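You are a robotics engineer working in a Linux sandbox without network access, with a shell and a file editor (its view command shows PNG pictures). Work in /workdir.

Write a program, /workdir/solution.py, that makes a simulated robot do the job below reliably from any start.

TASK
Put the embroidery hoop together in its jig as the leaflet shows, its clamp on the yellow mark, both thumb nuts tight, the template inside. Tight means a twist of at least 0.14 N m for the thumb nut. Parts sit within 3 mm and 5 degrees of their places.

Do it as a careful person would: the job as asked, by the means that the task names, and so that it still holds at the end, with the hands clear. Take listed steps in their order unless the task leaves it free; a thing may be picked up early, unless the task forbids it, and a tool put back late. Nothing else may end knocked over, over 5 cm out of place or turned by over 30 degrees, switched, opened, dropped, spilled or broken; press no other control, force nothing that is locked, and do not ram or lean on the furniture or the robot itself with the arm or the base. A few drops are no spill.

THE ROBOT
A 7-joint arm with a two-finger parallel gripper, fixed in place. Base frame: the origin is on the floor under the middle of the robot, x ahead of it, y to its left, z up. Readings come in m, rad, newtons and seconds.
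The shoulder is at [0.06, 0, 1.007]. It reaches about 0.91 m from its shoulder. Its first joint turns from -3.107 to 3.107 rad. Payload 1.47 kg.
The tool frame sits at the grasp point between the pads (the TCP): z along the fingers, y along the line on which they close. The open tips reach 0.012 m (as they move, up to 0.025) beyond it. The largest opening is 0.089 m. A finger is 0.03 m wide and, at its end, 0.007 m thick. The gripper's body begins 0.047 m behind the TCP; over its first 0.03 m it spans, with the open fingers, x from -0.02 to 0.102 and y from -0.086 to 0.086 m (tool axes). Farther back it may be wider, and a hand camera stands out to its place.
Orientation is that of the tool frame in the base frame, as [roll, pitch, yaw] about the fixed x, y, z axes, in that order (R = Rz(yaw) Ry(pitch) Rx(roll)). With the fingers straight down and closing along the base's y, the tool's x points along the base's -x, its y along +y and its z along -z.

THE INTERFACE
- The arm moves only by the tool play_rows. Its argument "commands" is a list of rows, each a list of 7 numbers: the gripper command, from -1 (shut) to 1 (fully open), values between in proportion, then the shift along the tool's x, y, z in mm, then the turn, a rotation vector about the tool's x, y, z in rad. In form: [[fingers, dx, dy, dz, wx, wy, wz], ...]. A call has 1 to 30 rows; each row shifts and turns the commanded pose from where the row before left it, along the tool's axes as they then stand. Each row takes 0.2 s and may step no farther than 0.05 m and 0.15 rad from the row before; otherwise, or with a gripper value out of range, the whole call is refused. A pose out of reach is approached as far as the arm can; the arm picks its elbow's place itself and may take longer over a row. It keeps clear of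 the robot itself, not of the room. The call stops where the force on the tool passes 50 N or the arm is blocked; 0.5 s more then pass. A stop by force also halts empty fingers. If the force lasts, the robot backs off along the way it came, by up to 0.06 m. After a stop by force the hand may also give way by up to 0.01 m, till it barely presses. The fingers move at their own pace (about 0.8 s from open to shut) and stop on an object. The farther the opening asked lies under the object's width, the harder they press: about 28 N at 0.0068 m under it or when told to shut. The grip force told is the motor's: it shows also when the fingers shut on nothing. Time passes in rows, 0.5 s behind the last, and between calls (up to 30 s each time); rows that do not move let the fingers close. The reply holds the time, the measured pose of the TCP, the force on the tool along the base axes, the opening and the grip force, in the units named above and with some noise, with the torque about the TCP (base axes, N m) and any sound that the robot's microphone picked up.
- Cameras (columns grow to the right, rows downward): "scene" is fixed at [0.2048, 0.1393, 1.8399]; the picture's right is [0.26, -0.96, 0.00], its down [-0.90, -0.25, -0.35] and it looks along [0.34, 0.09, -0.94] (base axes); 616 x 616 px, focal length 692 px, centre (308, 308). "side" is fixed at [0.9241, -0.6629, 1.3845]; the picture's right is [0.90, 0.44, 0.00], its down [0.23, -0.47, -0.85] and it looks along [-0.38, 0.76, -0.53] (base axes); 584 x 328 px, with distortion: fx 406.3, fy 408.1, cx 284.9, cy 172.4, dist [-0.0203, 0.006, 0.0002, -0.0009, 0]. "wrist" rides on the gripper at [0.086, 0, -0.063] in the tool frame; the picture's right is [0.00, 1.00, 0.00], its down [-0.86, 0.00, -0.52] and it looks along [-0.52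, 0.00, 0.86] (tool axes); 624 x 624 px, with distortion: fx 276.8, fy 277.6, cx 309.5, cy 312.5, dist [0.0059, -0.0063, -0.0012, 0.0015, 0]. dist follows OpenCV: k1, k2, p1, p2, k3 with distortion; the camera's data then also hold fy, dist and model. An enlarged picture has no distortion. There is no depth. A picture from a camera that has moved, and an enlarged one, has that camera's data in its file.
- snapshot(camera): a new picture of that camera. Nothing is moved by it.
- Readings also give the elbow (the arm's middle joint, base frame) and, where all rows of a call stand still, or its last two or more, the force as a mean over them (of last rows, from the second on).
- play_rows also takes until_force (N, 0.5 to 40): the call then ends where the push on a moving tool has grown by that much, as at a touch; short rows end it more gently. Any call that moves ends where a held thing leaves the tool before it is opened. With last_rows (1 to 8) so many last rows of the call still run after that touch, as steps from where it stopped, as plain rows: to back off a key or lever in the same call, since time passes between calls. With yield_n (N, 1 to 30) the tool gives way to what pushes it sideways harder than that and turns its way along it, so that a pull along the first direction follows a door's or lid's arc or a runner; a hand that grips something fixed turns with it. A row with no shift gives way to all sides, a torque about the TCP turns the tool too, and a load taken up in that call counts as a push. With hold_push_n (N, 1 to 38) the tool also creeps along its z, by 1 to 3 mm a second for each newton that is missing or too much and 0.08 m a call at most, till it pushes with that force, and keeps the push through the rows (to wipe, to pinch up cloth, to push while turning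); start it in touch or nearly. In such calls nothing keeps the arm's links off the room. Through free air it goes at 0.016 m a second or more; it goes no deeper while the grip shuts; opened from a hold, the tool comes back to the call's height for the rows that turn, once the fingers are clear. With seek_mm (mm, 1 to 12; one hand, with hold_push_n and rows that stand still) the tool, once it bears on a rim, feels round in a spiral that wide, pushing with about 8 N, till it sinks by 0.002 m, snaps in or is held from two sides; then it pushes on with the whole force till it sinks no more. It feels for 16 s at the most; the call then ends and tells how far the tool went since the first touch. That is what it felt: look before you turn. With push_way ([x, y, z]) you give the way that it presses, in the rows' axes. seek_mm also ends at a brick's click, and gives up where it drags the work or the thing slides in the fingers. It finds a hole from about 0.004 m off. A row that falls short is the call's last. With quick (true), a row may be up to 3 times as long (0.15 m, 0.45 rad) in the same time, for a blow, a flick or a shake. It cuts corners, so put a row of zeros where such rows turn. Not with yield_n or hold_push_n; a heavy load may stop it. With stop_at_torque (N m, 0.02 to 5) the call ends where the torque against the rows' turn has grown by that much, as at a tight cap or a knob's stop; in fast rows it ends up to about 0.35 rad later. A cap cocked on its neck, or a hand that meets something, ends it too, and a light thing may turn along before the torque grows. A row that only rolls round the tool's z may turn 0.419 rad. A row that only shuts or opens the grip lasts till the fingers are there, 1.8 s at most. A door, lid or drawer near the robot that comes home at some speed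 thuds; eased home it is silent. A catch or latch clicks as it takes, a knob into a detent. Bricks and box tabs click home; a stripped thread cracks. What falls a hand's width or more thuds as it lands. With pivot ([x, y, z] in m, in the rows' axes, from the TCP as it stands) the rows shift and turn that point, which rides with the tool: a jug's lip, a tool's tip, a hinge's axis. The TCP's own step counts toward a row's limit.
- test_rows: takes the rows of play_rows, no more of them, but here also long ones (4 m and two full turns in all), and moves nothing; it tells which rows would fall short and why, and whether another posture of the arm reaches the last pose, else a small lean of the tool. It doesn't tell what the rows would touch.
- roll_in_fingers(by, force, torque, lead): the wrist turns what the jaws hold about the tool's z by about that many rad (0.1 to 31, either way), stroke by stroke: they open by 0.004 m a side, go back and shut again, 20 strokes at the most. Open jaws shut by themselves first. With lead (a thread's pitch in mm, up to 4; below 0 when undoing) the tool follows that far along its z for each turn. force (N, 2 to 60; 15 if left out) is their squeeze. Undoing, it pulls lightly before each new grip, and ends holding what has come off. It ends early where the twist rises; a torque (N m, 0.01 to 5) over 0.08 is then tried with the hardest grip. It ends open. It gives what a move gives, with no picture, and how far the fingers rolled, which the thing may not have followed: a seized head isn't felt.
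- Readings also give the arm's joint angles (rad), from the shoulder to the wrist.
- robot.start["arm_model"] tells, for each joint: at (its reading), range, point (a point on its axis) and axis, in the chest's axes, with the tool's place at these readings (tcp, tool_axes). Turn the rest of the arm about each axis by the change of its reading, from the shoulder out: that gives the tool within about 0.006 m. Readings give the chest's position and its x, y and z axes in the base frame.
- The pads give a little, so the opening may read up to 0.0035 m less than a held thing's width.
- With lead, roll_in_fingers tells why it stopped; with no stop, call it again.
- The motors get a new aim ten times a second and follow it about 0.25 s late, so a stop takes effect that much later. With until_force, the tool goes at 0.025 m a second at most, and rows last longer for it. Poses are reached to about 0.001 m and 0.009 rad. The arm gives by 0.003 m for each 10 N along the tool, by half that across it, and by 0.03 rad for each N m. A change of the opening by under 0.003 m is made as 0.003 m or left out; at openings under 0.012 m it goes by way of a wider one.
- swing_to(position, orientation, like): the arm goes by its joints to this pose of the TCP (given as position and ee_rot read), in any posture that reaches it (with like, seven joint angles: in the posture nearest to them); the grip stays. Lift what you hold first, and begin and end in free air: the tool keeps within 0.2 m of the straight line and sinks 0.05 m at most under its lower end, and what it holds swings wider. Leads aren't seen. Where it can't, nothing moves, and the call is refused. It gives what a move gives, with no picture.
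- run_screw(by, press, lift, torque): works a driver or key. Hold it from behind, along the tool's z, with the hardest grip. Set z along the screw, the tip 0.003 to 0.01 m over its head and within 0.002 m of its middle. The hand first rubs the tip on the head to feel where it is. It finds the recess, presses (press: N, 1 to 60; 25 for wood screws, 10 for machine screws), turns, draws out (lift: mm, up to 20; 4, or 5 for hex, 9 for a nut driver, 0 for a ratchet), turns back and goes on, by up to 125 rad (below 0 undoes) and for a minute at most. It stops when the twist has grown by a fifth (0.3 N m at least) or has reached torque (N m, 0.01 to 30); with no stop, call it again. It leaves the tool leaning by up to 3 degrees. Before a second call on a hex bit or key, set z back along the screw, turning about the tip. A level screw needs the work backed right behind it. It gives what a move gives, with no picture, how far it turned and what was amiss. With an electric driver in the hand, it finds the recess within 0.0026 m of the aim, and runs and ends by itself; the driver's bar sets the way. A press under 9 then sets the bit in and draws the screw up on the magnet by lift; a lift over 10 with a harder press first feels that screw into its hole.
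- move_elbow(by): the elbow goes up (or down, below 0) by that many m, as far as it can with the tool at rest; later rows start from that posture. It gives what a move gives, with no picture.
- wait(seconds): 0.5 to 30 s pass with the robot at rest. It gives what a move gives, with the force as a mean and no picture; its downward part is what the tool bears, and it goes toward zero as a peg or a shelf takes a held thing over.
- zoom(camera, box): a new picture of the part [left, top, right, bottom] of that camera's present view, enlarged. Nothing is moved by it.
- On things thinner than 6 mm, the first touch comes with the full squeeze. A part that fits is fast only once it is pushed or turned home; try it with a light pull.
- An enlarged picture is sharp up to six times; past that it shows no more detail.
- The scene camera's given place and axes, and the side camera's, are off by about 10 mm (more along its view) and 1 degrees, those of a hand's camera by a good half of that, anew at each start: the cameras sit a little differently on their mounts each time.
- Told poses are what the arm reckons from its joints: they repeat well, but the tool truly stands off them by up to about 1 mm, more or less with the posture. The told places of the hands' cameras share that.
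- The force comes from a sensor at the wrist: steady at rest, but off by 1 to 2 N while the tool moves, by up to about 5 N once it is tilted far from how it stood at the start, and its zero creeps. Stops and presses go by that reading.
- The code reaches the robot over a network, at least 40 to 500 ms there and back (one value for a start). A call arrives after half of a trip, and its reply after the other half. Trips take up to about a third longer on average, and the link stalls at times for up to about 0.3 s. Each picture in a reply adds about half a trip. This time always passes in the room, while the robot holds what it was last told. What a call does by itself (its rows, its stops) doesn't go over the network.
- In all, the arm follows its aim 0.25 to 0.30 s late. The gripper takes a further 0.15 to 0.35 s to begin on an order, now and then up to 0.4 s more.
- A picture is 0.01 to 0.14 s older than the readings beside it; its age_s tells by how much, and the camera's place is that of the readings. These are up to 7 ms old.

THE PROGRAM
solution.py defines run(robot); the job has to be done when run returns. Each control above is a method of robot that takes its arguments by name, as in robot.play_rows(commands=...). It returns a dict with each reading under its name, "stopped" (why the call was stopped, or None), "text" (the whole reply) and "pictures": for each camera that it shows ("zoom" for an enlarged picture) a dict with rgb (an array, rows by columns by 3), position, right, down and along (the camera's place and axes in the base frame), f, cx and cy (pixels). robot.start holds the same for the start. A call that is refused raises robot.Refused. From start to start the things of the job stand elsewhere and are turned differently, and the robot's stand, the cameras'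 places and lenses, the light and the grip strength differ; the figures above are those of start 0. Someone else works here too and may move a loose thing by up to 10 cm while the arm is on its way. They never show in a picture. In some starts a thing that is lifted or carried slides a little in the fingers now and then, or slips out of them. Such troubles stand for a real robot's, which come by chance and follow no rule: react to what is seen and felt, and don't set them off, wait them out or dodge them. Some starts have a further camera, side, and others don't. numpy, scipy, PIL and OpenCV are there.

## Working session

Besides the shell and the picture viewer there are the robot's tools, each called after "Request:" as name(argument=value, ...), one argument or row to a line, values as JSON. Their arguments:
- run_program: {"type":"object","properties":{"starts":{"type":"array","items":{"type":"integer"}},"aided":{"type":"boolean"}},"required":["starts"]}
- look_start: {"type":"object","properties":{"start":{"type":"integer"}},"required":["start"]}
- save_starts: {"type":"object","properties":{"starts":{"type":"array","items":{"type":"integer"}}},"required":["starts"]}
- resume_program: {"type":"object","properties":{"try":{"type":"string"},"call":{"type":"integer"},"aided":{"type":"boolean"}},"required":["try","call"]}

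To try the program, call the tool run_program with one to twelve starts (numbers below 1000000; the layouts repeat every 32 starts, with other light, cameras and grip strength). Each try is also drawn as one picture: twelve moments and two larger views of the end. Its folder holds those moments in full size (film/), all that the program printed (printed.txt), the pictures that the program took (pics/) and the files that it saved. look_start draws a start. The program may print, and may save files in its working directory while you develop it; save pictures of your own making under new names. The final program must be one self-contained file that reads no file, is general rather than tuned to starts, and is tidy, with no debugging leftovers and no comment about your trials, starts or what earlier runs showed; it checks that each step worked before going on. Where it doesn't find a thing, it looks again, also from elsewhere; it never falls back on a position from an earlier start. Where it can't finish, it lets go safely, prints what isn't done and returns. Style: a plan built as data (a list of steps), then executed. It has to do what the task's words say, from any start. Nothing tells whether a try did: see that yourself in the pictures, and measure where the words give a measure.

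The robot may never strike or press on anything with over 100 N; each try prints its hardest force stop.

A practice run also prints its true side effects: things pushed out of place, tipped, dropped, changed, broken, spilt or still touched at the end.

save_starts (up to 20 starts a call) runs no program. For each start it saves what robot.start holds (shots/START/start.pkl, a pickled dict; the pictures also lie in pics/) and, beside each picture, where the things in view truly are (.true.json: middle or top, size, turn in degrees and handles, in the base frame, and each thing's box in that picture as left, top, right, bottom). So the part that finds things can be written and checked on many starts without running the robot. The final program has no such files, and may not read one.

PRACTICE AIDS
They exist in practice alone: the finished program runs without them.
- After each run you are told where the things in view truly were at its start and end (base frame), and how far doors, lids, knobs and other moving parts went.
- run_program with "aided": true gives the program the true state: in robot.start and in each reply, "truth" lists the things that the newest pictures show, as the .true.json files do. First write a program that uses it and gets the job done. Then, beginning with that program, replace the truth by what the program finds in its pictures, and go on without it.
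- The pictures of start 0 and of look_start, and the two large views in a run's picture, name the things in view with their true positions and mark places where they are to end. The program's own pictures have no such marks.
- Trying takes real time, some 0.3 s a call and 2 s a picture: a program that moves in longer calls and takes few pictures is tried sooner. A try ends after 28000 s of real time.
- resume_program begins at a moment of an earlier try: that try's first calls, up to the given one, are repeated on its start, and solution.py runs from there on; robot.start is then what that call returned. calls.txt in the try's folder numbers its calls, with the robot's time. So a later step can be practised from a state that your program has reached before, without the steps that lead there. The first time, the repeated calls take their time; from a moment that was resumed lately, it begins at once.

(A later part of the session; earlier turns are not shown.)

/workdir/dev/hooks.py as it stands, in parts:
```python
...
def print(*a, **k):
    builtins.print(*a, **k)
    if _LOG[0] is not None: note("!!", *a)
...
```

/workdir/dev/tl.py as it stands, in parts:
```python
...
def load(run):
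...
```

```bash
cd /workdir && cat src/f_job.py
```

```text
# ---------------------------------------------------------------- the workplace

JIG_HEIGHT = 0.762
CARRY_HEIGHT = 0.048
LOOK_BACK = 0.06
MOST_ROLL = 2.6
GOOD_MATCH = 0.72
FAIR_MATCH = 0.52


class Thing:
    def __init__(self, part, T):
        self.part, self.pose = part, T
        self.home = None

    @property
    def body(self):
        return self.part.solids, self.pose

    @property
    def middle(self):
        return apply(self.pose, self.part.middle)

    @property
    def corners(self):
        return apply(self.pose, self.part.corners)

    def coincides(self, other):
        return (norm(self.middle - other.middle) < 0.015 and self.part is other.part
                or np.median(gaps(apply(self.pose, self.part.points), [other.body])) < 0.001)


class Workplace:
    """What is known of the jig and the parts, and the ways to look at them and to move among them."""

    def __init__(self, robot):
        self.arm = Arm(robot)
        self.kinematics = self.arm.kinematics
        self.jig = None
        self.loose, self.placed, self.mistaken = [], {}, []
        self.held = self.grip = None

    def things(self, without=None):
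        return [t for t in self.loose + list(self.placed.values()) if t is not without]

    def bodies(self, without=None):
        return [(JIG.solids, self.jig)] + [t.body for t in self.things(without)]

    # ------------------------------------------------------------ getting about

    def moving_points(self):
        points = hand_points(self.arm.opening)
        return points if self.held is None else np.r_[points, apply(self.grip, self.held.part.corners)]

    def room(self, poses, points):
        """The least distance from the tall things round the board."""
        swept = np.concatenate([apply(T, points) for T in poses])
        return gaps(swept, [(LEAFLET + BESIDE_BOARD, self.jig)]).min()

    def raised(self, T):
        lowest = apply(T, self.moving_points())[:, 2].min()
        return self.kinematics.within_reach(shift(z=max(0.0, self.jig[2, 3] + CARRY_HEIGHT - lowest)) @ T)

    def in_front(self, T):
        x, y, z = apply(inv(self.jig), T[:3, 3])
        drawn = apply(self.jig, (np.clip(x, -0.2, 0.3), min(y, -0.05), z))
        return self.kinematics.within_reach(pose(drawn, T[:3, :3]))

    def travel(self, goal):
        """Goes up, across and down to the goal, by way of the board's front where the straight way is narrow."""
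        start, end = self.raised(self.arm.aim), self.raised(goal)
        ways = [[start, *first, *second, end]
                for first in ([], [self.in_front(start)]) for second in ([], [self.in_front(end)])]
        points = self.moving_points()

        def clearance(way):
            poses = [between(A, B, share, self.kinematics.turn(A, B))
                     for A, B in zip(way, way[1:]) for share in np.linspace(0, 1, 12)]
            return min(self.room(poses, points), 0.03)

        for T in max(ways, key=clearance) + [goal]:
            if max(apart(self.arm.aim, T)) > 1e-4:
                self.arm.move(T, self.kinematics.turn(self.arm.aim, T), 0.045 if self.held is None else 0.03)

    def outward(self, point):
        """The heading, in the jig's frame, from the shoulder to a point of that frame."""
        return self.kinematics.bearing(self.jig @ shift(*point)) - heading(self.jig)

    def stand_over(self, point, direction, distance, lean=0.0):
        """Points the hand at a place of the jig's frame, from so far along the tool."""
        self.travel(self.kinematics.within_reach(self.jig @ downward(point, direction, lean) @ shift(z=-distance)))

    def look_at(self, point, direction, distance, lean=0.0):
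        self.stand_over(point, direction, distance, lean)
        self.arm.rest()
        return self.arm.snapshot()

    def pictures_of(self, points):
        self.arm.rest()
        return [self.arm.snapshot(), self.arm.zoom(points)]

    def lookout(self, bearing):
        x, y, _ = self.kinematics.shoulder + apply(spin(bearing), (0.42, 0, 0))
        return downward((x, y, JIG_HEIGHT + 0.33), bearing)

    # ------------------------------------------------------------ finding the jig

    def find_jig(self):
        arm, start = self.arm, self.arm.robot.start["pictures"]
        views = [View(p, camera_pose(p)) for name, p in start.items() if name != "wrist"]
        views.append(arm.wrist_view(start["wrist"]))
        for bearing in (0.0, 0.7, -0.7, None):
            jig, quality = likeliest([spot_jig(view, JIG_HEIGHT) for view in views], 0)
            if quality > 0.5:
                arm.swing(self.lookout(self.kinematics.bearing(jig)))
                self.jig = level(jig)
                return
            if bearing is not None:
                arm.swing(self.lookout(bearing))
                scene = arm.robot.snapshot(camera="scene")["pictures"]["scene"]
                views = [View(scene, camera_pose(scene)), arm.snapshot()]
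        raise Trouble("the jig isn't in sight")

    def calibrate(self):
        """Measures the jig's pose and the wrist camera's true mount from views all round the jig."""
        views, sightings = [], []
        for direction, distance, lean in ((0, 0.17, 0), (0.3, 0.11, 0.35), (1.57, 0.12, 0), (1.57, 0.15, 0.3),
                                          (2.85, 0.11, 0.35), (3.14, 0.17, 0)):
            view = self.look_at((0, -0.02, 0), direction, distance, lean)
            jig, quality = spot_jig(view, self.jig[2, 3])
            if quality > 0.45:
                views.append(view)
                sightings.append(jig)
        if len(views) < 4:
            raise Trouble("the jig doesn't show clearly")
        jig, mount = first_mount(views, sightings, self.arm.mount)
        for view in views:
            view.camera = view.tool @ mount
        jig, mount = refine_mount(views, jig, mount)
        note("jig", jig[:3, 3].round(4), np.degrees(heading(jig)).round(2), "mount", (mount[:3, 3] / MM).round(1), [round(match([v], JIG, level(jig)), 2) for v in views])  # DEV
        if match(views, JIG, level(jig)) < FAIR_MATCH:
            raise Trouble("the views of the jig don't agree")
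        self.jig, self.arm.mount = level(jig), mount
        self.arm.gains = white_balance(views, self.jig)

    # ------------------------------------------------------------ finding the parts

    def sightings(self, view, part, floor):
        """Where a view shows something like the part on a level, apart from what is already in the jig."""
        gains = white_balance(view, self.jig)
        self.gains = self.gains if gains is None else gains
        masks = [(LEAFLET + MARK, self.jig)] + [t.body for t in self.placed.values()]
        return [(score, Thing(part, T)) for score, T in spot(view, part, self.jig, self.gains, floor, masks)]

    def survey(self, wanted, turn):
        """Finds the loose parts from above the middle and both ends of the board."""
        self.arm.open_to(FULL_OPENING)
        found = []
        for point, lean in (((0.27, -0.05, 0), 0.3), ((0, -0.15, 0), 0.1), ((-0.25, -0.06, 0), 0.2)):
            view = self.look_at(point, self.outward(point) + turn, 0.27, lean)
            for part in dict.fromkeys(wanted):
                found += self.sightings(view, part, REST_Z if part is ARM else BOARD_Z)
        found = [(score - 0.25 * sum(map(thing.coincides, self.mistaken)), thing) for score, thing in found]
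        self.loose, missing = [], list(wanted)
        for score, thing in sorted(found, key=lambda f: -f[0]):
            points = apply(thing.pose, thing.part.points)
            taken = any(norm(t.middle - thing.middle) < 0.02 or np.median(gaps(points, [t.body])) < 0.006
                        for t in self.loose)
            if thing.part in missing and score > 0.35 and not taken:
                missing.remove(thing.part)
                self.loose.append(thing)
                note("survey", thing.part.name, round(score, 2), show(inv(self.jig) @ thing.pose))  # DEV

    def measure(self, thing, views, span=0.012):
        """The pose of a lying part and its match: as it lay, flat on one of the levels, or leaning."""
        part, others, turns = thing.part, self.bodies(thing), bool(thing.part.period)

        def fitted(T, spans, height, slope):
            T = search(views[0], part.solids, T, spans, others, part.middle)
            return fit(views, part.solids, T, (0.01, height, slope, 0.2 if turns else 1e-4), 3 * MM, others,
                       pivot=part.middle)

        def on_level(floor):
            middle = views[0].meets(thing.middle, self.jig[2, 3] + floor + part.middle[2])
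            return shift(*middle) @ spin(heading(thing.pose)) @ shift(*-part.middle)

        fits = []
        for T in [thing.pose] + [on_level(floor) for floor in (BOARD_Z, REST_Z if part is ARM else 0.0, TABLE_Z)]:
            fits.append(fitted(T, region((span, span, 0), (0, 0, 0.15 * turns)), 0.1 * MM, 0.001))
            if fits[-1][1] > GOOD_MATCH:
                break
        flat = likeliest(fits, 0.02)
        fits = [flat, fit(views, part.solids, flat[0], (0.01, 0.005, 0.2, 0.2 if turns else 1e-4), 2 * MM, others,
                          pivot=part.middle)]
        slope = min(0.3, 0.012 / part.radius)
        for lean in ((0, 0, 0), (1, 0, 0), (-1, 0, 0), (0, 1, 0), (0, -1, 0)):
            if likeliest(fits)[1] > GOOD_MATCH:
                break
            T = nudged(flat[0], np.r_[0, 0, 0, slope * np.array(lean)], apply(flat[0], part.middle))
            fits.append(fitted(T, region((0.008, 0.008, 0.012), (slope, slope, 0.1 * turns)), 0.005, 0.2))
        T, quality = likeliest(fits, 0.06)
        note("measure", part.name, round(quality, 2), show(inv(self.jig) @ T), [round(f[1], 2) for f in fits], draw("measure", views, [(part.solids, T)], others))  # DEV
        return T, quality

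    def recognise(self, thing, guesses, views, span=0.012):
        """Tells whether the part lies about at one of the guessed poses, and gives it the pose found."""
        best = (thing.pose, FAIR_MATCH)
        for guess in guesses:
            T, quality = self.measure(guess, views(guess), span)
            if quality > best[1] and not any(map(Thing(thing.part, T).coincides, self.things(thing))):
                best = (T, quality)
            if best[1] > GOOD_MATCH:
                break
        thing.pose = best[0]
        return best[1] > FAIR_MATCH

    def candidates(self, thing, view, floors):
        """What a view shows that is like the part and isn't known as something else, the nearest first."""
        seen = [t for floor in floors for score, t in self.sightings(view, thing.part, floor)]
        return sorted((t for t in seen if not any(map(t.coincides, self.things(thing)))),
                      key=lambda t: norm(t.middle - thing.middle))[:4]

    def inspect(self, thing):
        """Measures a loose part from where the hand is; looks round for it if it has been moved."""
        views = self.pictures_of(thing.corners)
        if self.recognise(thing, [thing], lambda guess: views):
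            return
        floor = REST_Z if thing.part is ARM else BOARD_Z
        if not self.recognise(thing, self.candidates(thing, views[0], [floor]), lambda guess: views[:1]):
            self.loose.remove(thing)
            self.mistaken.append(thing)
            raise Trouble(f"the {thing.part.name} isn't where it was seen")

    def look_for(self, thing):
        """Finds a part again that fell, or was left askew, near its last pose."""
        point = apply(inv(self.jig), thing.middle) * [1, 1, 0]
        self.arm.open_to(FULL_OPENING)
        for turn in (0.0, 1.2, -1.2):
            view = self.look_at(point, self.outward(point) + turn, 0.09)
            beneath = [Thing(thing.part, shift(*thing.pose[:2, 3], self.jig[2, 3] + floor) @ spin(heading(thing.pose)))
                       for floor in (BOARD_Z, 0.0, EAR_TOP * MM)]
            guesses = [thing] * int(thing.pose[2, 3] < self.jig[2, 3] + 0.035) + beneath
            guesses += self.candidates(thing, view, (BOARD_Z, 0.0))
            if self.recognise(thing, guesses, lambda guess: [view, self.arm.zoom(guess.corners, 0.02)], 0.016):
                return True
        return False

    # ------------------------------------------------------------ taking and leaving

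    def strain(self, T, opening, near):
        """How awkward a pose of the hand is: by its roll and by how near it comes to other things."""
        roll = abs(self.kinematics.roll(T))
        if roll > MOST_ROLL or tilt(T) < 1.9:
            return np.inf
        points = hand_points(opening)
        gap = gaps(apply(T, points), near).min()
        room = self.room([T, T @ shift(z=-LOOK_BACK)], points)
        if gap < 0.3 * MM or room < 3 * MM or self.kinematics.solve(T) is None:
            return np.inf
        return (0.1 * roll ** 2 + 3 * max(0.0, roll - 2.2)
                + 0.6 * max(0.0, 3 - gap / MM) + 0.1 * max(0.0, 25 - room / MM))

    def obstacles(self, without=None):
        return self.bodies(without) + [(BOARD + ARM_REST, self.jig)]

    def choose(self, thing, seats):
        """The best grasp of a part, with the part's pose (of those that look alike) and the seat that go with it.
        The seat is None if the part has to be laid down elsewhere first."""
        part, near = thing.part, self.obstacles(thing)
        alike = [thing.pose @ spin(a) for a in np.arange(0, 6.2, part.period or 7)]
        best = (np.inf, None)
        for grasp in sorted(part.grasps, key=lambda g: g.cost):
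            if grasp.cost > best[0]:
                break
            taking, T = min(((self.strain(T @ grasp.pose, grasp.opening, near), T) for T in alike), key=lambda f: f[0])
            if grasp.cost + taking < best[0]:
                options = [(self.strain(S @ grasp.pose, grasp.width + 0.008, near), S) for S in seats
                           if part is not NUT or not grasp.lean]
                putting, seat = min(options + [(20, None)], key=lambda f: f[0])
                if grasp.cost + taking + putting < best[0]:
                    best = (grasp.cost + taking + putting, (grasp, T, seat))
        if best[1] is None:
            raise Trouble(f"there is no way to take the {part.name}")
        note("choose", part.name, round(best[0], 2), "lean", best[1][0].lean, "at", (best[1][0].pose[:3, 3] / MM).round(1), "rolls", round(self.kinematics.roll(best[1][1] @ best[1][0].pose), 2), best[1][2] is not None and round(self.kinematics.roll(best[1][2] @ best[1][0].pose), 2))  # DEV
        return best[1]

    def reach_for(self, thing, seats):
        """Brings the open fingers round a loose part. Returns the grasp and the seat that suits it."""
        arm = self.arm

        def still_there(tolerance):
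            expected = thing.pose @ grasp.pose
            self.inspect(thing)
            tips = [apply(T, finger_points(grasp.width)) for T in (expected, thing.pose @ grasp.pose)]
            return np.linalg.norm(tips[0] - tips[1], axis=1).max() < tolerance

        for _ in range(5):
            grasp, thing.pose, seat = self.choose(thing, seats)
            self.travel(self.kinematics.within_reach(thing.pose @ grasp.pose @ shift(z=-LOOK_BACK)))
            arm.open_to(grasp.opening)
            if not still_there(0.01) or self.strain(thing.pose @ grasp.pose, grasp.opening, self.obstacles(thing)) > 99:
                continue
            goal = thing.pose @ grasp.pose
            arm.move(goal @ shift(z=-0.035), step=0.015)
            met = arm.feel(goal, 5, step=0.003)
            if not met and still_there(3.5 * MM):
                arm.settle(thing.pose @ grasp.pose, (0, 0, tip_reach(grasp.width)), 0.6 * MM)
                return grasp, seat
            note("reach failed", met, show(inv(goal) @ arm.pose))  # DEV
            arm.move(arm.aim @ shift(z=-0.035), step=0.012)
        self.loose.remove(thing)
        raise Trouble(f"the fingers don't get round the {thing.part.name}")

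    def pick(self, thing, seats):
        """Takes a loose part and lifts it. Returns the seat that suits the grasp."""
        arm, part = self.arm, thing.part
        grasp, seat = self.reach_for(thing, seats)
        thing.home = thing.pose if thing.home is None else thing.home
        self.grip = inv(arm.pose) @ thing.pose
        arm.shut()
        note("shut", part.name, arm.opening, arm.reply["grasp_force"], arm.reply["contact_force"], show(inv(grasp.pose) @ inv(self.grip)))  # DEV
        if not arm.grips(grasp.width):
            raise Trouble(f"the fingers missed the {part.name}")
        self.loose.remove(thing)
        self.held, arm.held_width = thing, arm.opening
        arm.move(shift(z=0.012) @ arm.aim, step=0.006)
        arm.move(self.raised(arm.aim), step=0.015)
        self.measure_grip(self.pictures_of(apply(arm.pose @ self.grip, part.corners)))
        return seat

    def measure_grip(self, views):
        """Measures how the held part sits in the fingers; it may have slid or turned."""
        part, tool, turns = self.held.part, views[0].tool, bool(self.held.part.period)
        before = tool @ self.grip
        pivot = apply(inv(self.grip), (0, 0, tip_reach(self.arm.opening) - 0.005))
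        starts = [before] + [search(views[0], part.solids, before, region((0.006, 0.001, 0.009), turn, tool), pivot=pivot)
                             for turn in ((0, 0, 0), (0.12, 0.25, 0.15 * turns))]
        fits = [fit(views, part.solids, T, (1 * MM, 2 * MM, 0.03, 0.03 if turns else 1e-4), 1.5 * MM, pivot=pivot)
                for T in starts]
        T, quality = likeliest(fits)
        note("grip", part.name, [round(f[1], 2) for f in fits], "change", show(inv(before) @ T), "w", self.arm.opening, draw("grip", views, [(part.solids, T)]))  # DEV
        if quality < 0.35:
            raise Trouble(f"the {part.name} doesn't show as it should in the fingers")
        self.grip = inv(tool) @ T

    def let_go(self):
        """Opens the fingers a little and draws them out of the way."""
        arm = self.arm
        if self.held is not None:
            self.held.pose, self.held = arm.pose @ self.grip, None
        arm.open_to(arm.opening + 0.009)
        arm.move(arm.aim @ shift(z=-0.02), step=0.008)
        arm.move(self.raised(arm.aim))

    def free_place(self, thing):
        """Where the held part can be laid down: on its rest if it came from there, or on a free patch of the board."""
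        part, near = thing.part, self.obstacles()
        places = [self.jig @ shift(x, y, BOARD_Z) @ spin(turn) @ shift(*-part.middle * [1, 1, 0])
                  for x in np.arange(-0.28, 0.15, 0.04) for y in (-0.15, -0.185, -0.215)
                  for turn in np.arange(0, 6.2, np.pi / 6)]

        def cost(T):
            points = apply(T @ shift(z=3 * MM), part.points)
            free = gaps(points, self.bodies() + [(ARM_REST, self.jig)]).min()
            if free < 0.01 or apply(inv(self.jig), points)[:, 1].min() < -0.265:
                return np.inf
            above = shift(z=0.01) @ T @ inv(self.grip)
            return self.strain(above, self.arm.opening + 0.008, near) + 100 * max(0.0, 0.035 - free)

        if part is ARM and abs((inv(self.jig) @ thing.home)[2, 3] - REST_Z) < 0.6 * MM:
            return thing.home
        return min(places, key=cost)

    def put_aside(self):
        """Lays the held part down so that it can be taken afresh."""
        place = self.free_place(self.held) @ inv(self.grip)
        self.travel(shift(z=0.022) @ place)
        self.arm.feel(shift(z=-0.004) @ place, 4, step=2 * MM)
        self.let_go()
```

```bash
cd /workdir && cat src/g_plan.py; cat dev/hooks.py; cat dev/build.py; cat dev/tl.py; cat dev/pr.sh
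```

```text
# ---------------------------------------------------------------- the job

MOST_TROUBLES = 16


class Step:
    """One part to put in. seat: its place in the jig's frame; on: the part that it fits into (None: the jig).
    Heights above the seat (mm): where it first meets that (entry), below which that guides it (caught)
    and where it is let go (free). screwed: whether it is then to be turned tight."""

    def __init__(self, words, part, seat, on, entry, caught, free=0.0, screwed=False):
        self.words, self.part, self.seat, self.on, self.screwed = words, part, seat, on, screwed
        self.entry, self.caught, self.free = entry * MM, caught * MM, free * MM


class Assembly(Workplace):
    """Carries out steps, checks them, and finds a part again that went astray."""

    def __init__(self, robot):
        super().__init__(robot)
        self.astray = None
        self.surveys = 0

    def seats(self, step):
        return [self.jig @ step.seat @ spin(turn) for turn in np.arange(0, 6.2, step.part.period or np.pi / 6)]

    def nearest_seat(self, step, T):
        return min(self.seats(step), key=lambda S: apart(S, T)[1])

    def is_at_seat(self, step, T, height):
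        """Whether a pose is that of the step's seat, or at most so much higher."""
        error = inv(self.nearest_seat(step, T)) @ T
        x, y, z = apply(error, step.part.middle) - step.part.middle
        return (np.hypot(x, y) < 2.9 * MM and -2 * MM < z < height and tilt(error) < max(0.02, 1.3 * MM / step.part.radius)
                and (not step.part.period or abs(heading(error)) < 0.08))

    def true_seat(self, step, views, part_body):
        """The step's seat, by where the views show the thing that the part fits into."""
        base = next((t for t in self.placed.values() if t.part is step.on), None)
        solids, T = (JIG, self.jig) if base is None else base.body
        others = [body for body in self.bodies() if body[0] is not solids] + [part_body]
        found, quality = fit(views, solids, T, (1 * MM, 0.05 * MM, 0.0005, 0.005), 2 * MM, others)
        note("base", round(quality, 2), show(inv(T) @ found), draw("base", views, [(solids, found), part_body], others[:-1]))  # DEV
        if quality < 0.35:
            raise Trouble("the hoop doesn't lie as it was left")
        return pose(found[:3, 3], self.jig[:3, :3]) @ step.seat if step.on is OUTER else found @ step.seat

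    def put_in(self, step, planned):
        """Carries the held part over its seat and lowers it until it is caught there."""
        arm, part = self.arm, step.part
        turn = inv(self.jig @ step.seat @ shift(z=step.free)) @ planned
        seat, hover = self.jig @ step.seat @ turn, shift(z=step.entry + 0.016)
        self.travel(hover @ seat @ inv(self.grip))
        for dx, dy in ((0, 0), (0, 0), (0.8, 0), (-0.8, 0), (0, 0.8), (0, -0.8)):
            views = self.pictures_of(np.r_[apply(arm.pose @ self.grip, part.corners), apply(seat, part.corners)])
            self.measure_grip(views)
            seat = self.true_seat(step, views, (part.solids, arm.pose @ self.grip)) @ turn
            goal = seat @ shift(dx * MM, dy * MM) @ inv(self.grip)
            if self.kinematics.solve(goal) is None or step.screwed and np.pi - tilt(goal) > 0.07:
                raise Trouble(f"the {part.name} sits askew in the fingers")
            arm.settle(shift(z=step.entry + 0.003) @ goal, self.grip[:3, 3])
            note("above", show(inv(seat) @ arm.pose @ self.grip))  # DEV
            for force in (4, 8):
                met = arm.feel(shift(z=step.free or -1.5 * MM) @ goal, force, step=1.2 * MM)
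                height = (inv(seat) @ arm.pose @ self.grip)[2, 3]
                note("lowered", show(inv(seat) @ arm.pose @ self.grip), met, arm.reply["contact_force"], arm.reply["moment"])  # DEV
                if not met or height < step.free + 1.2 * MM:
                    break
            if height < step.caught:
                return
            arm.move(hover @ goal, step=0.008)
        raise Trouble(f"the {part.name} doesn't go in")

    def screw_down(self, step, nut):
        """Turns a nut down its stud until it is tight, centring the fingers on it between the runs."""
        arm = self.arm
        if self.held is None:
            self.travel(self.over_stud(step, self.jig @ step.seat, 0.04))
            arm.open_to(0.034)
        else:
            nut.pose, self.held = arm.pose @ self.grip, None
            arm.screw(3.0)
        rolled, tight = np.inf, False
        for _ in range(10):
            views = self.pictures_of(nut.corners)
            seat = self.true_seat(step, views, nut.body)
            starts = [shift(z=height) @ seat for height in (0.0, 0.003, 0.006)]
            nut.pose, quality = likeliest([fit(views, NUT.solids, T, (0.1 * MM, 3 * MM, 0.01, 1e-4), 2 * MM,
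                                               self.bodies(nut)) for T in starts], 0)
            height = nut.pose[2, 3] - seat[2, 3]
            note("nut", round(quality, 2), show(inv(seat) @ nut.pose), "rolled", rolled, tight, arm.reply["joint angles"][6], draw("nut", views, [nut.body], self.bodies(nut)))  # DEV
            if quality < 0.45:
                raise Trouble("the thumb nut isn't on its stud")
            if tight and rolled < 0.2 and height < 2 * MM:
                return
            goal = self.over_stud(step, seat, max(height, 0.0))
            arm.move(goal, self.kinematics.turn(arm.aim, goal), step=0.006)
            arm.settle(goal, (0, 0, tip_reach(0.022)))
            if tight and rolled < 0.2:
                arm.screw(-4.0)
            rolled, tight = arm.screw(2.0 if tight else 13.0)
        raise Trouble("the thumb nut doesn't get tight")

    def over_stud(self, step, seat, height):
        """The hand's pose for turning a nut that stands so high above its seat."""
        tips = apply(seat, (0, 0, max(height + 3.5 * MM, 5.2 * MM)))
        return downward(tips, self.kinematics.bearing(seat) + 1.3) @ shift(z=-tip_reach(0.022))

    def sits(self, step, thing):
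        """Looks whether a part is in its seat: from where the hand is, and in doubt from two other sides."""
        part, seat = step.part, self.nearest_seat(step, thing.pose)
        sigma = (2 * MM, 2 * MM, 0.04, 0.04) if part.period else (1 * MM, 2 * MM, 0.02, 1e-4)
        for direction in (None, 0.4, 2.7):
            if direction is not None:
                self.stand_over(apply(step.seat, part.middle * [1, 1, 0]), direction, 0.07)
            views = self.pictures_of(apply(seat, part.corners))
            T, quality = fit(views, part.solids, seat, sigma, 3.5 * MM, self.bodies(thing))
            note("check", part.name, round(quality, 2), show(inv(seat) @ T), draw("check", views, [(part.solids, T)], self.bodies(thing)))  # DEV
            if quality > FAIR_MATCH and self.is_at_seat(step, T, 1.6 * MM):
                thing.pose = shift(*T[:2, 3], seat[2, 3]) @ spin(heading(T))
                return True
        return False

    def fetch(self, part, wanted):
        """A loose part of that kind; the board is surveyed if none is known."""
        if not any(t.part is part for t in self.loose):
            self.survey(wanted, (0.0, 0.9, -0.9)[self.surveys % 3])
            self.surveys += 1
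        for thing in self.loose:
            if thing.part is part:
                return thing
        raise Trouble(f"no {part.name} is in sight")

    def do(self, step, wanted):
        thing = self.fetch(step.part, wanted)
        if self.is_at_seat(step, thing.pose, step.caught if step.screwed else 1.6 * MM):
            self.loose.remove(thing)
            self.astray = thing
        else:
            seat = self.pick(thing, [shift(z=step.free) @ S for S in self.seats(step)])
            self.astray = thing
            if seat is None:
                raise Trouble(f"the {step.part.name} has to be laid down and taken afresh")
            self.put_in(step, seat)
        if step.screwed:
            self.screw_down(step, thing)
        self.let_go()
        if not self.sits(step, thing):
            raise Trouble(f"the {step.part.name} isn't in its seat")
        self.placed[step], self.astray = thing, None

    def free_hand(self):
        """Lays down what the hand still holds, notes where a part left it, and rises."""
        if self.held is not None:
            self.astray = self.held
            if self.arm.held_width:
                self.arm.move(self.raised(self.arm.aim), step=0.012)
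                self.put_aside()
                return
        self.let_go()

    def recover(self):
        """After a trouble: frees the hand, finds the part in question and makes sure of those in the jig."""
        self.free_hand()
        if self.astray is not None:
            if self.look_for(self.astray):
                self.loose.insert(0, self.astray)
            else:
                self.loose = []
            self.astray = None
            self.audit()

    def audit(self):
        """Checks the parts in the jig; one that is out of its seat counts as not done."""
        if self.placed:
            self.arm.open_to(FULL_OPENING)
        for step, thing in reversed(list(self.placed.items())):
            self.stand_over((0, 0, 0), np.pi / 2, 0.09)
            if not self.sits(step, thing):
                self.astray = self.placed.pop(step)
                raise Trouble(f"the {step.part.name} is out of its seat")

    def carry_out(self, steps):
        """Finds the jig, does the steps in their order and checks the whole; tries again after a trouble."""
        calibrated = False
        for _ in range(MOST_TROUBLES):
            try:
                if calibrated:
                    self.recover()
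                else:
                    self.find_jig()
                    self.calibrate()
                    calibrated = True
                for step in steps:
                    if step not in self.placed:
                        note("==", step.words, self.arm.reply["time"])  # DEV
                        self.do(step, [s.part for s in steps if s not in self.placed])
                self.audit()
                return
            except Trouble as trouble:
                print(f"Trouble: {trouble}")

    def withdraw(self):
        """Leaves the hand empty and well above the work."""
        for move in (self.free_hand, lambda: self.travel(self.lookout(self.kinematics.bearing(self.jig)))):
            try:
                move()
            except Trouble as trouble:
                print(f"Trouble: {trouble}")


def plan():
    """The leaflet's steps."""
    on_ear = [spin(turn) @ shift(STUD_X * MM, 0, EAR_TOP * MM) for turn in (0, np.pi)]
    on_arm = [seat @ shift(z=ARM_THICKNESS * MM) for seat in on_ear]
    return [
        Step("the outer ring in the jig, its clamp on the yellow mark", OUTER, shift(), None, entry=10, caught=5),
        Step("the inner ring in the outer ring", INNER, shift(), OUTER, entry=11, caught=9, free=6.5),
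        Step("the right arm on its ear", ARM, on_ear[0], INNER, entry=12, caught=3),
        Step("the left arm on its ear", ARM, on_ear[1], INNER, entry=12, caught=3),
        Step("the right thumb nut, tight", NUT, on_arm[0], INNER, entry=9.5, caught=7.3, screwed=True),
        Step("the left thumb nut, tight", NUT, on_arm[1], INNER, entry=9.5, caught=7.3, screwed=True),
        Step("the template inside the hoop", TEMPLATE, shift(), INNER, entry=17.5, caught=4),
    ]


def run(robot):
    job, steps = Assembly(robot), plan()
    job.carry_out(steps)
    if job.jig is not None:
        job.withdraw()
    for step in steps:
        if step not in job.placed:
            print(f"Not done: {step.words}")


# ================= development hooks =================
import pickle, traceback, time, os, builtins
np.set_printoptions(suppress=True, linewidth=200, precision=4)
_N = [0]
DRAW = True
_LOG = [None]
def note(*a):
    if _LOG[0] is None: builtins.print(*a)
    else: builtins.print(*a, file=_LOG[0], flush=True)
def print(*a, **k):
    builtins.print(*a, **k)
    if _LOG[0] is not None: note("!!", *a)
def show(T):
    return "[%.1f %.1f %.1f | %.1f %.1f %.1f]" % (*(T[:3, 3] / MM), *np.degrees(rotvec(T)))
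def draw(tag, views, bodies, others=()):
    if not DRAW: return ""
    ims = []
    for v in views:
        im = np.ascontiguousarray(v.rgb[..., ::-1])
        for sol, T in bodies:
            e = Edges(v, sol, T, [b for b in list(bodies) + list(others) if b[0] is not sol or b[1] is not T])
            for p, s in zip(e.pixels, e.outline):
                cv2.circle(im, tuple((p * 16).astype(int).tolist()), 14, (0, 0, 255) if s else (255, 255, 0), -1, cv2.LINE_AA, 4)
        ims.append(cv2.resize(im, (624, 624)))
    _N[0] += 1
    cv2.imwrite("ov_%03d.jpg" % _N[0], np.hstack(ims), [cv2.IMWRITE_JPEG_QUALITY, 85])
    return "ov%d" % _N[0]
class _Logged:
    def __init__(self, robot):
        self._r, self.start, self.Refused, self.log = robot, robot.start, robot.Refused, []
        self.log.append(("start", {}, self._pack(robot.start)))
    def _pack(self, r):
        r = dict(r)
        r["pictures"] = {k: dict(p, rgb=cv2.imencode(".jpg", np.ascontiguousarray(p["rgb"]), [cv2.IMWRITE_JPEG_QUALITY, 97, cv2.IMWRITE_JPEG_SAMPLING_FACTOR, cv2.IMWRITE_JPEG_SAMPLING_FACTOR_444])[1]) for k, p in r.get("pictures", {}).items()}
        return r
    def __getattr__(self, name):
        def call(**k):
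            r = getattr(self._r, name)(**k)
            self.log.append((name, k, self._pack(r)))
            t = r.get("text", "")
            if (r.get("stopped") and "force on the tool changed" not in r["stopped"]) or name == "roll_in_fingers" or "sound" in t or "heard" in t:
                note("   <%d %s> %s" % (len(self.log) - 1, name, " / ".join(l for l in t.split("\n") if not l.startswith(("position", "ee_rot", "joint", "elbow", "chest", "mean", "grasp")))[:400]))
            return r
        return call
_run = run
def run(robot):
    robot = _Logged(robot)
    _LOG[0] = open("log.txt", "w")
    t = time.process_time()
    try:
        _run(robot)
    except Exception:
        print(traceback.format_exc())
    finally:
        print("calls", len(robot.log), "cpu %.0f" % (time.process_time() - t))
        pickle.dump(robot.log, open("log.pkl", "wb"))
LAST=[0,0]
import sys,glob
mode=sys.argv[1] if len(sys.argv)>1 else 'dev'
s=''.join(open(f).read() for f in sorted(glob.glob('/workdir/src/*.py')))
if mode=='final':
    s=''.join(l for l in s.splitlines(True) if not l.rstrip().endswith('# DEV'))
else:
    for f in sys.argv[2:]: s+='\n\n'+open(f).read()
    s+=open('/workdir/dev/hooks.py').read()
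open('/workdir/solution.py','w').write(s)
compile(s,'solution.py','exec'); print(mode,len(s.splitlines()),'lines')
exec(open('/workdir/solution.py').read())
import sys; sys.path.insert(0,'/workdir/dev'); os.makedirs('/tmp/ov',exist_ok=True); os.chdir('/tmp/ov')
from replay import *; from sheet import sheet
def load(run):
    R=Replay(run); job=Assembly(R); f=f'/workdir/runs/{run}/cal2.pkl'
    if not os.path.exists(f):
        with contextlib.redirect_stdout(io.StringIO()):
            job.find_jig(); job.calibrate()
        pickle.dump((job.jig,job.arm.mount,job.arm.gains),open(f,'wb'))
    job.jig,job.arm.mount,job.arm.gains=pickle.load(open(f,'rb'))
    def view(i):
        for j in range(i,-1,-1):
            if 'position' in R.log[j][2]: job.arm.reply=R.log[j][2]; break
        return job.arm.wrist_view(list(unpack(R.log[i][2])['pictures'].values())[0])
    pics=[(i,n[0]) for i,(n,k,r) in enumerate(R.log) if n in('snapshot','zoom')]
    return job,view,pics,R.log
def ovs(names,cols=1,size=None): sheet([cv2.imread('/tmp/ov/ov_%03d.jpg'%int(n[2:])) for n in names],cols,'/workdir/dev/s1.png',size)
#!/bin/bash
# condensed log of a run: pr.sh 010_start7 [width]
cat /workdir/runs/$1/log.txt | grep -v "^survey\|Not done" | awk '/no way/{if(n++>1)next} /^==/{if($0~last && n>1)next; last=$2" "$3" "$4} {print}' | sed 's/ \/ contact_force.*width/ w/; s/stopped in row [0-9]*: //; s/outer ring/OUT/; s/inner ring/INN/; s/hoop arm/ARM/; s/thumb nut/NUT/; s/-0\.0 /0 /g; s/ 0\.0 / 0 /g; s/; the commanded.*//; s/the twist at the wrist rose.*/TIGHT/' | cut -c1-${2:-130}
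```

View /workdir/start0/pics/000_scene.png

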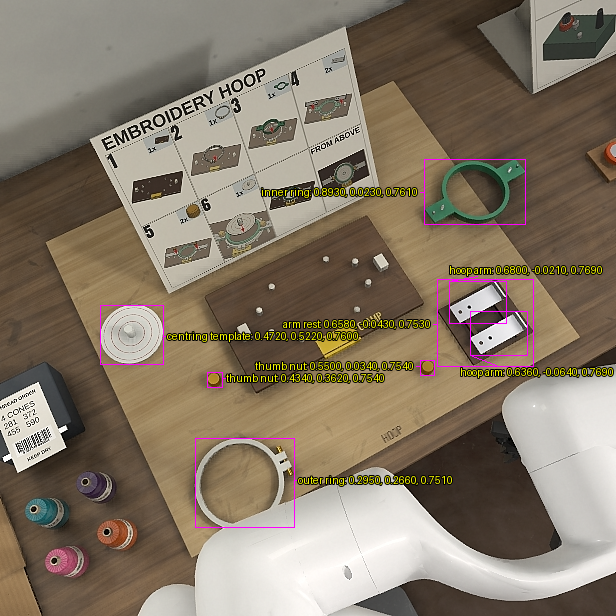

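```bash
cd /workdir && ls runs dev && cat dev/replay.py dev/u1.py dev/t1.py dev/calls.py dev/sheet.py && nproc && cat shots/0/pics/*scene*.true.json | head -c 2500
```

```text
dev:
base.py
build.py
c1.py
calls.py
drift.py
e1.py
e2.py
e3.py
f1.py
f1b.py
f2.py
f3.py
f4.py
f5.py
f6.py
hooks.py
jig7.pkl
jig7b.pkl
jig7c.pkl
jig7d.pkl
ld.py
lib.py
pr.sh
replay.py
s1.png
s2.png
shape.py
shape2.py
sheet.py
sol_010.py
src_v1
src_v2
t1.py
t2.py
t3.py
t4.py
t5.py
t6.py
t7.py
t8.py
t9.py
tl.py
u1.py

runs:
001_start0
003_start0
004_start7
005_start7
006_start7
007_start0
008_start0
009_start0
009_start7
010_start0
010_start13
010_start7
010_start9
"""replay(run): runs solution.py's run() on logged replies, collecting the (tag, views, bodies, others) of each draw()."""
import pickle,sys,os,io,contextlib,numpy as np,cv2
def unpack(r):
    r=dict(r); r['pictures']={k:dict(p,rgb=cv2.imdecode(p['rgb'],1)) for k,p in r.get('pictures',{}).items()}; return r
class Done(BaseException): pass
class Replay:
    class Refused(Exception): pass
    def __init__(s,run):
        s.log=pickle.load(open(f'/workdir/runs/{run}/log.pkl','rb')); s.i=0; s.start=unpack(s.log[0][2])
    def __getattr__(s,name):
        def call(**k):
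            s.i+=1
            if s.i>=len(s.log) or s.log[s.i][0]!=name: raise Done(f'diverged at {s.i}: {name}')
            return unpack(s.log[s.i][2])
        return call
def views_of(run,G,mount=None):
    """all wrist views of a run with the given mount: {call index: View}"""
    R=Replay(run); a=G['Arm'](R); out={}
    if mount is not None: a.mount=mount
    for i,(n,k,r) in enumerate(R.log):
        if 'position' in r: a.reply=r
        if n in('snapshot','zoom') and k['camera']=='wrist':
            out[i]=a.wrist_view(list(unpack(r)['pictures'].values())[0])
    return a,out
def calibrated(run,G):
    R=Replay(run); job=G['Assembly'](R)
    with contextlib.redirect_stdout(io.StringIO()):
        job.find_jig(); job.calibrate()
    a,V=views_of(run,G,job.arm.mount)
    return job,V
exec(open('/workdir/dev/tl.py').read())
job,view,pics,L=load('010_start0'); print(job.arm.gains,[p for p in pics if p[0]>40][:10])
i=[p[0] for p in pics if p[0]>48 and p[1]=='s'][0]; v=view(i)
known=[(JIG_PINS+LEAFLET,job.jig)]; o=[]
for fl in (BOARD_Z,0,.017):
    for sc,T in spot(v,OUTER,job.jig,fl,known)[:2]:
        t=time.time()
        F,q=locate([v],OUTER,[T],region((.025,.025,.018),(.22,.22,0)),(.01,.005,.2,.01),job.bodies(),pivot=(0,0,.005),tries=2500)
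        F,c=turned_to_clamp([v],F,job.bodies()); F,q2=fit([v],OUTER,F,(.01,.005,.2,.05),1.5*MM,job.bodies())
        print(fl,round(sc,2),show(inv(job.jig)@T),'->',show(inv(job.jig)@F),round(q,2),round(c,2),round(q2,2),np.round(LAST,2),'%.1fs'%(time.time()-t))
        o.append((q2,F))
a=draw('',[v,view(i+1)],[(OUTER.solids,max(o,key=lambda f:f[0])[1])],job.bodies())
job,view,pics,L=load('010_start13'); print(job.arm.gains,[p for p in pics if 70<p[0]<100])
exec(open('/workdir/dev/lib.py').read())
for s in range(16):
    d=pickle.load(open(f'/workdir/shots/{s}/start.pkl','rb')); J,_=truth(s); o=[]
    for cam,p in d['pictures'].items():
        t=time.time()
        v=View(p,camera_pose(p),*((reading_pose(d),d['width']) if cam=='wrist' else ()))
        T,q=spot_jig(v,.762)
        o.append(f"{cam} q{q:.2f} "+(str(((inv(J)@T)[:3,3]/MM).round(0))+' %.1f'%np.degrees(heading(inv(J)@T)) if T is not None else '-')+' %.1fs'%(time.time()-t))
    print(s,' | '.join(o))
raise SystemExit
L=load('004_start7'); d=pickle.load(open('/workdir/shots/7/start.pkl','rb'))
class R: start=d
a=Arm(R); vs=[];ss=[]
for i in (1,2,4,6,7):
    a.reply=L[i]['last']; v=a.wrist_view(L[i]['pic']); T,q=spot_jig(v,.762); print(i,q,None if T is None else T[:3,3])
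    if q>.5: vs.append(v); ss.append(T)
J,m=first_mount(vs,ss,a.mount); print(J[:3,3],np.degrees(heading(J)),m[:3,3]/MM,np.degrees(rotvec(inv(a.mount)@m)))
for v in vs: v.camera=v.tool@m
J,m=refine_mount(vs,J,m); print(J[:3,3],np.degrees(heading(J)),m[:3,3]/MM,np.degrees(rotvec(inv(a.mount)@m)),[round(match([v],JIG,J),2) for v in vs])
k=a.kinematics; t=time.time(); print(k.solve(reading_pose(L[4]['last'])),L[4]['last']['joint angles'],time.time()-t)
print(k.forward(np.array(L[38]['last']['joint angles']))[0][:3,3],L[38]['last']['position'])
a.mount=m; ims=[]
for l in [load('005_start7')[i] for i in (0,4,6)]:
    a.reply=l['last']; v=a.wrist_view(l['pic'])
    uu,vv=np.meshgrid(np.arange(624),np.arange(624)); P=apply(v.camera,np.c_[(uu.ravel()-v.centre[0])/v.f,(vv.ravel()-v.centre[1])/v.f,np.ones(uu.size)]*.3)
    h=hidden(P,v.eye,v.hand).reshape(624,624); im=v.rgb[...,::-1].copy(); im[h]=im[h]*.7+[0,0,70]; ims.append(im)
sheet(ims,3,'/workdir/dev/s1.png',size=(450,450))
import sys,pickle,numpy as np
np.set_printoptions(suppress=True,precision=3,linewidth=200)
L=pickle.load(open(f'/workdir/runs/{sys.argv[1]}/log.pkl','rb'))
for i in range(int(sys.argv[2]),int(sys.argv[3])):
    n,k,r=L[i]
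    if 'time' not in r: print(i,n); continue
    c=np.array(k.get('commands',[[0]*7]))
    print(i,n[:4],r['time'],len(c),c[:,1:4].sum(0).round(1),c[:,4:].sum(0).round(2),k.get('until_force',''),np.array(r['position']),np.array(r['ee_rot']).round(2),r['contact_force'],r['width'],(r['stopped'] or '')[:40])
import sys,pickle,numpy as np,cv2
def sheet(ims,cols,out,size=None):
    if size: ims=[cv2.resize(i,size,interpolation=cv2.INTER_AREA) for i in ims]
    h=max(i.shape[0] for i in ims); w=max(i.shape[1] for i in ims)
    rows=(len(ims)+cols-1)//cols
    S=np.zeros((rows*h,cols*w,3),np.uint8)
    for k,i in enumerate(ims):
        S[k//cols*h:k//cols*h+i.shape[0],k%cols*w:k%cols*w+i.shape[1]]=i
    cv2.imwrite(out,S)
if __name__=="__main__":
    sheet([cv2.imread(p) for p in sys.argv[3:]],int(sys.argv[2]),sys.argv[1])
2
{"time_s": 0.0, "things": [{"name": "outer ring", "centre": [0.295, 0.266, 0.751], "size": [0.137, 0.152, 0.011], "yaw": 42.0, "tilt": 0, "foot_top_z": [0.746, 0.757], "box": [195, 438, 294, 527]}, {"name": "inner ring", "centre": [0.893, 0.023, 0.761], "size": [0.2, 0.12, 0.03], "yaw": 137.0, "tilt": 0, "foot_top_z": [0.746, 0.775], "box": [424, 159, 525, 224]}, {"name": "hoop arm", "centre": [0.636, -0.064, 0.769], "size": [0.088, 0.032, 0.016], "yaw": -45.0, "tilt": 0, "foot_top_z": [0.761, 0.777], "box": [470, 311, 527, 355]}, {"name": "hoop arm", "centre": [0.68, -0.021, 0.769], "size": [0.088, 0.032, 0.016], "yaw": -45.0, "tilt": 0, "foot_top_z": [0.761, 0.777], "box": [449, 281, 506, 323]}, {"name": "centring template", "centre": [0.472, 0.522, 0.76], "size": [0.104, 0.104, 0.028], "yaw": 153.0, "tilt": 0, "foot_top_z": [0.746, 0.774], "box": [100, 305, 163, 364]}, {"name": "thumb nut", "centre": [0.55, 0.034, 0.754], "size": [0.022, 0.021, 0.016],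 "yaw": 116.0, "tilt": 0, "foot_top_z": [0.746, 0.762], "box": [420, 360, 434, 375]}, {"name": "thumb nut", "centre": [0.434, 0.362, 0.754], "size": [0.022, 0.021, 0.016], "yaw": 17.0, "tilt": 0, "foot_top_z": [0.746, 0.762], "box": [207, 372, 222, 387]}, {"name": "arm rest", "centre": [0.658, -0.043, 0.753], "size": [0.12, 0.11, 0.015], "yaw": -45.0, "tilt": 0, "foot_top_z": [0.746, 0.761], "box": [437, 279, 533, 366]}]}
```

```bash
cd /workdir && python - <<'E'
import pickle,re
seen=set()
for r in ('010_start0','010_start7','010_start9','010_start13'):
    L=pickle.load(open(f'runs/{r}/log.pkl','rb'))
    for i,(n,k,x) in enumerate(L):
        for l in x.get('text','').split('\n'):
            if l.startswith(('position','ee_rot','joint','elbow','chest','mean','grasp','time','contact','moment','width')): continue
            key=re.sub(r'[-0-9.]+','#',l)[:150]
            if key not in seen: seen.add(key); print(r,i,n,'|',l[:260],'| stopped=',bool(x.get('stopped')))
E
cat dev/drift.py; cat dev/lib.py; cat dev/t3.py
```

```text
010_start0 4 snapshot | taken | stopped= False
010_start0 34 zoom | 1.89 times; it has an f, cx and cy of its own | stopped= False
010_start0 48 play_rows | stopped in row 12: the held thing left the tool; the commanded pose is now the measured one | stopped= True
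010_start7 58 play_rows | stopped in row 15: the force on the tool changed by as much as was asked; the commanded pose now lies on the row's line, as far along as the tool got | stopped= True
010_start7 211 roll_in_fingers | fingers rolled: 3.002 | stopped= False
010_start7 211 roll_in_fingers | strokes: 3 | stopped= False
010_start7 238 roll_in_fingers | stopped: the twist at the wrist rose to the torque asked for | stopped= True
010_start9 549 play_rows | out of reach, approached as far as the arm can: row 3 (row 3: the arm is stretched; short by 0.005 m and 0.0 rad) | stopped= False
010_start13 209 play_rows | out of reach, approached as far as the arm can: row 2 (row 2: joint 4 at its end (1 is at the shoulder); short by 0.016 m and 0.07 rad) | stopped= False
import sys,pickle,numpy as np
exec(open('/workdir/src/a_geom.py').read())
def rp(r): return pose(r["position"], Rotation.from_euler("xyz", r["ee_rot"]).as_matrix())
L=pickle.load(open(f'/workdir/runs/{sys.argv[1]}/log.pkl','rb'))
prev=rp(L[0][2])
for i,(n,k,r) in enumerate(L):
    if 'position' not in r: continue
    if n=='play_rows':
        T=prev
        for c in k['commands']: T=T@pose(np.array(c[1:4])*MM,c[4:])
        d,a=apart(T,rp(r))
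        if (d>.004 or a>.03) and 'force on the tool changed' not in (r['stopped'] or ''):
            print(i,r['time'],len(k['commands']),'%.1fmm %.3f'%(d*1e3,a),r['contact_force'],r['joint angles'],(r['stopped'] or ''), '|', [l for l in r['text'].split('\n') if not l.startswith(('time','position','ee_rot','joint','elbow','chest','contact','moment','width','grasp','mean'))])
    prev=rp(r)
import sys,glob,json,pickle,time; sys.path.insert(0,'/workdir/dev')
from sheet import sheet
for f in sorted(glob.glob('/workdir/src/*.py')): exec(compile(open(f).read(),f,'exec'))
np.set_printoptions(suppress=True,linewidth=200,precision=4)
def overlay(v,bodies,others=(),hand=True):
    im=np.ascontiguousarray(v.rgb[...,::-1])
    for sol,T in bodies:
        e=Edges(v,sol,T,[b for b in list(bodies)+list(others) if b[0] is not sol or b[1] is not T],hand)
        for p,s in zip(e.pixels,e.outline): cv2.circle(im,tuple((p*16).astype(int).tolist()),14,(0,0,255) if s else (255,255,0),-1,cv2.LINE_AA,4)
    return im
def truth(s):
    T=[]
    for f in glob.glob(f'/workdir/shots/{s}/pics/*.true.json'):
        for x in json.load(open(f))['things']:
            if 'yaw' in x and not any(y['name']==x['name'] and y.get('centre')==x.get('centre') for y in T): T.append(x)
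    arms=[x for x in T if x['name']=='hoop arm']; yaw=np.radians(arms[0]['yaw'])
    return shift(*np.mean([a['centre'][:2] for a in arms],0),.762)@spin(yaw)@shift(-.235,.170),T
exec(open('/workdir/solution.py').read())
import sys; sys.path.insert(0,'/workdir/dev')
exec(open('/workdir/dev/lib.py').read().split('def truth')[1].join(['import glob,json\ndef truth','']))
NAMES={OUTER:'outer ring',INNER:'inner ring',ARM:'hoop arm',NUT:'thumb nut',TEMPLATE:'centring template'}
for s in range(16):
    d=pickle.load(open(f'/workdir/shots/{s}/start.pkl','rb')); J,TH=truth(s)
    class R: start=d
    job=Assembly(R); job.jig=J
    for part,n in NAMES.items():
        for x in TH:
            if x['name']==n and not any(norm(t.middle[:2]-x['centre'][:2])<.01 for t in job.loose):
                job.loose.append(Thing(part,shift(*x['centre'][:2],.761 if part is ARM else .746)@spin(np.radians(x['yaw']))@shift(*-part.middle*[1,1,0])))
    print('--',s)
    for st in plan():
        th=next(t for t in job.loose if t.part is st.part); t0=time.time()
        try: job.choose(th,[shift(z=st.free)@S for S in job.seats(st)])
        except Trouble as e: print(e)
        job.loose.remove(th); th.pose=J@st.seat; job.placed[st]=th
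```

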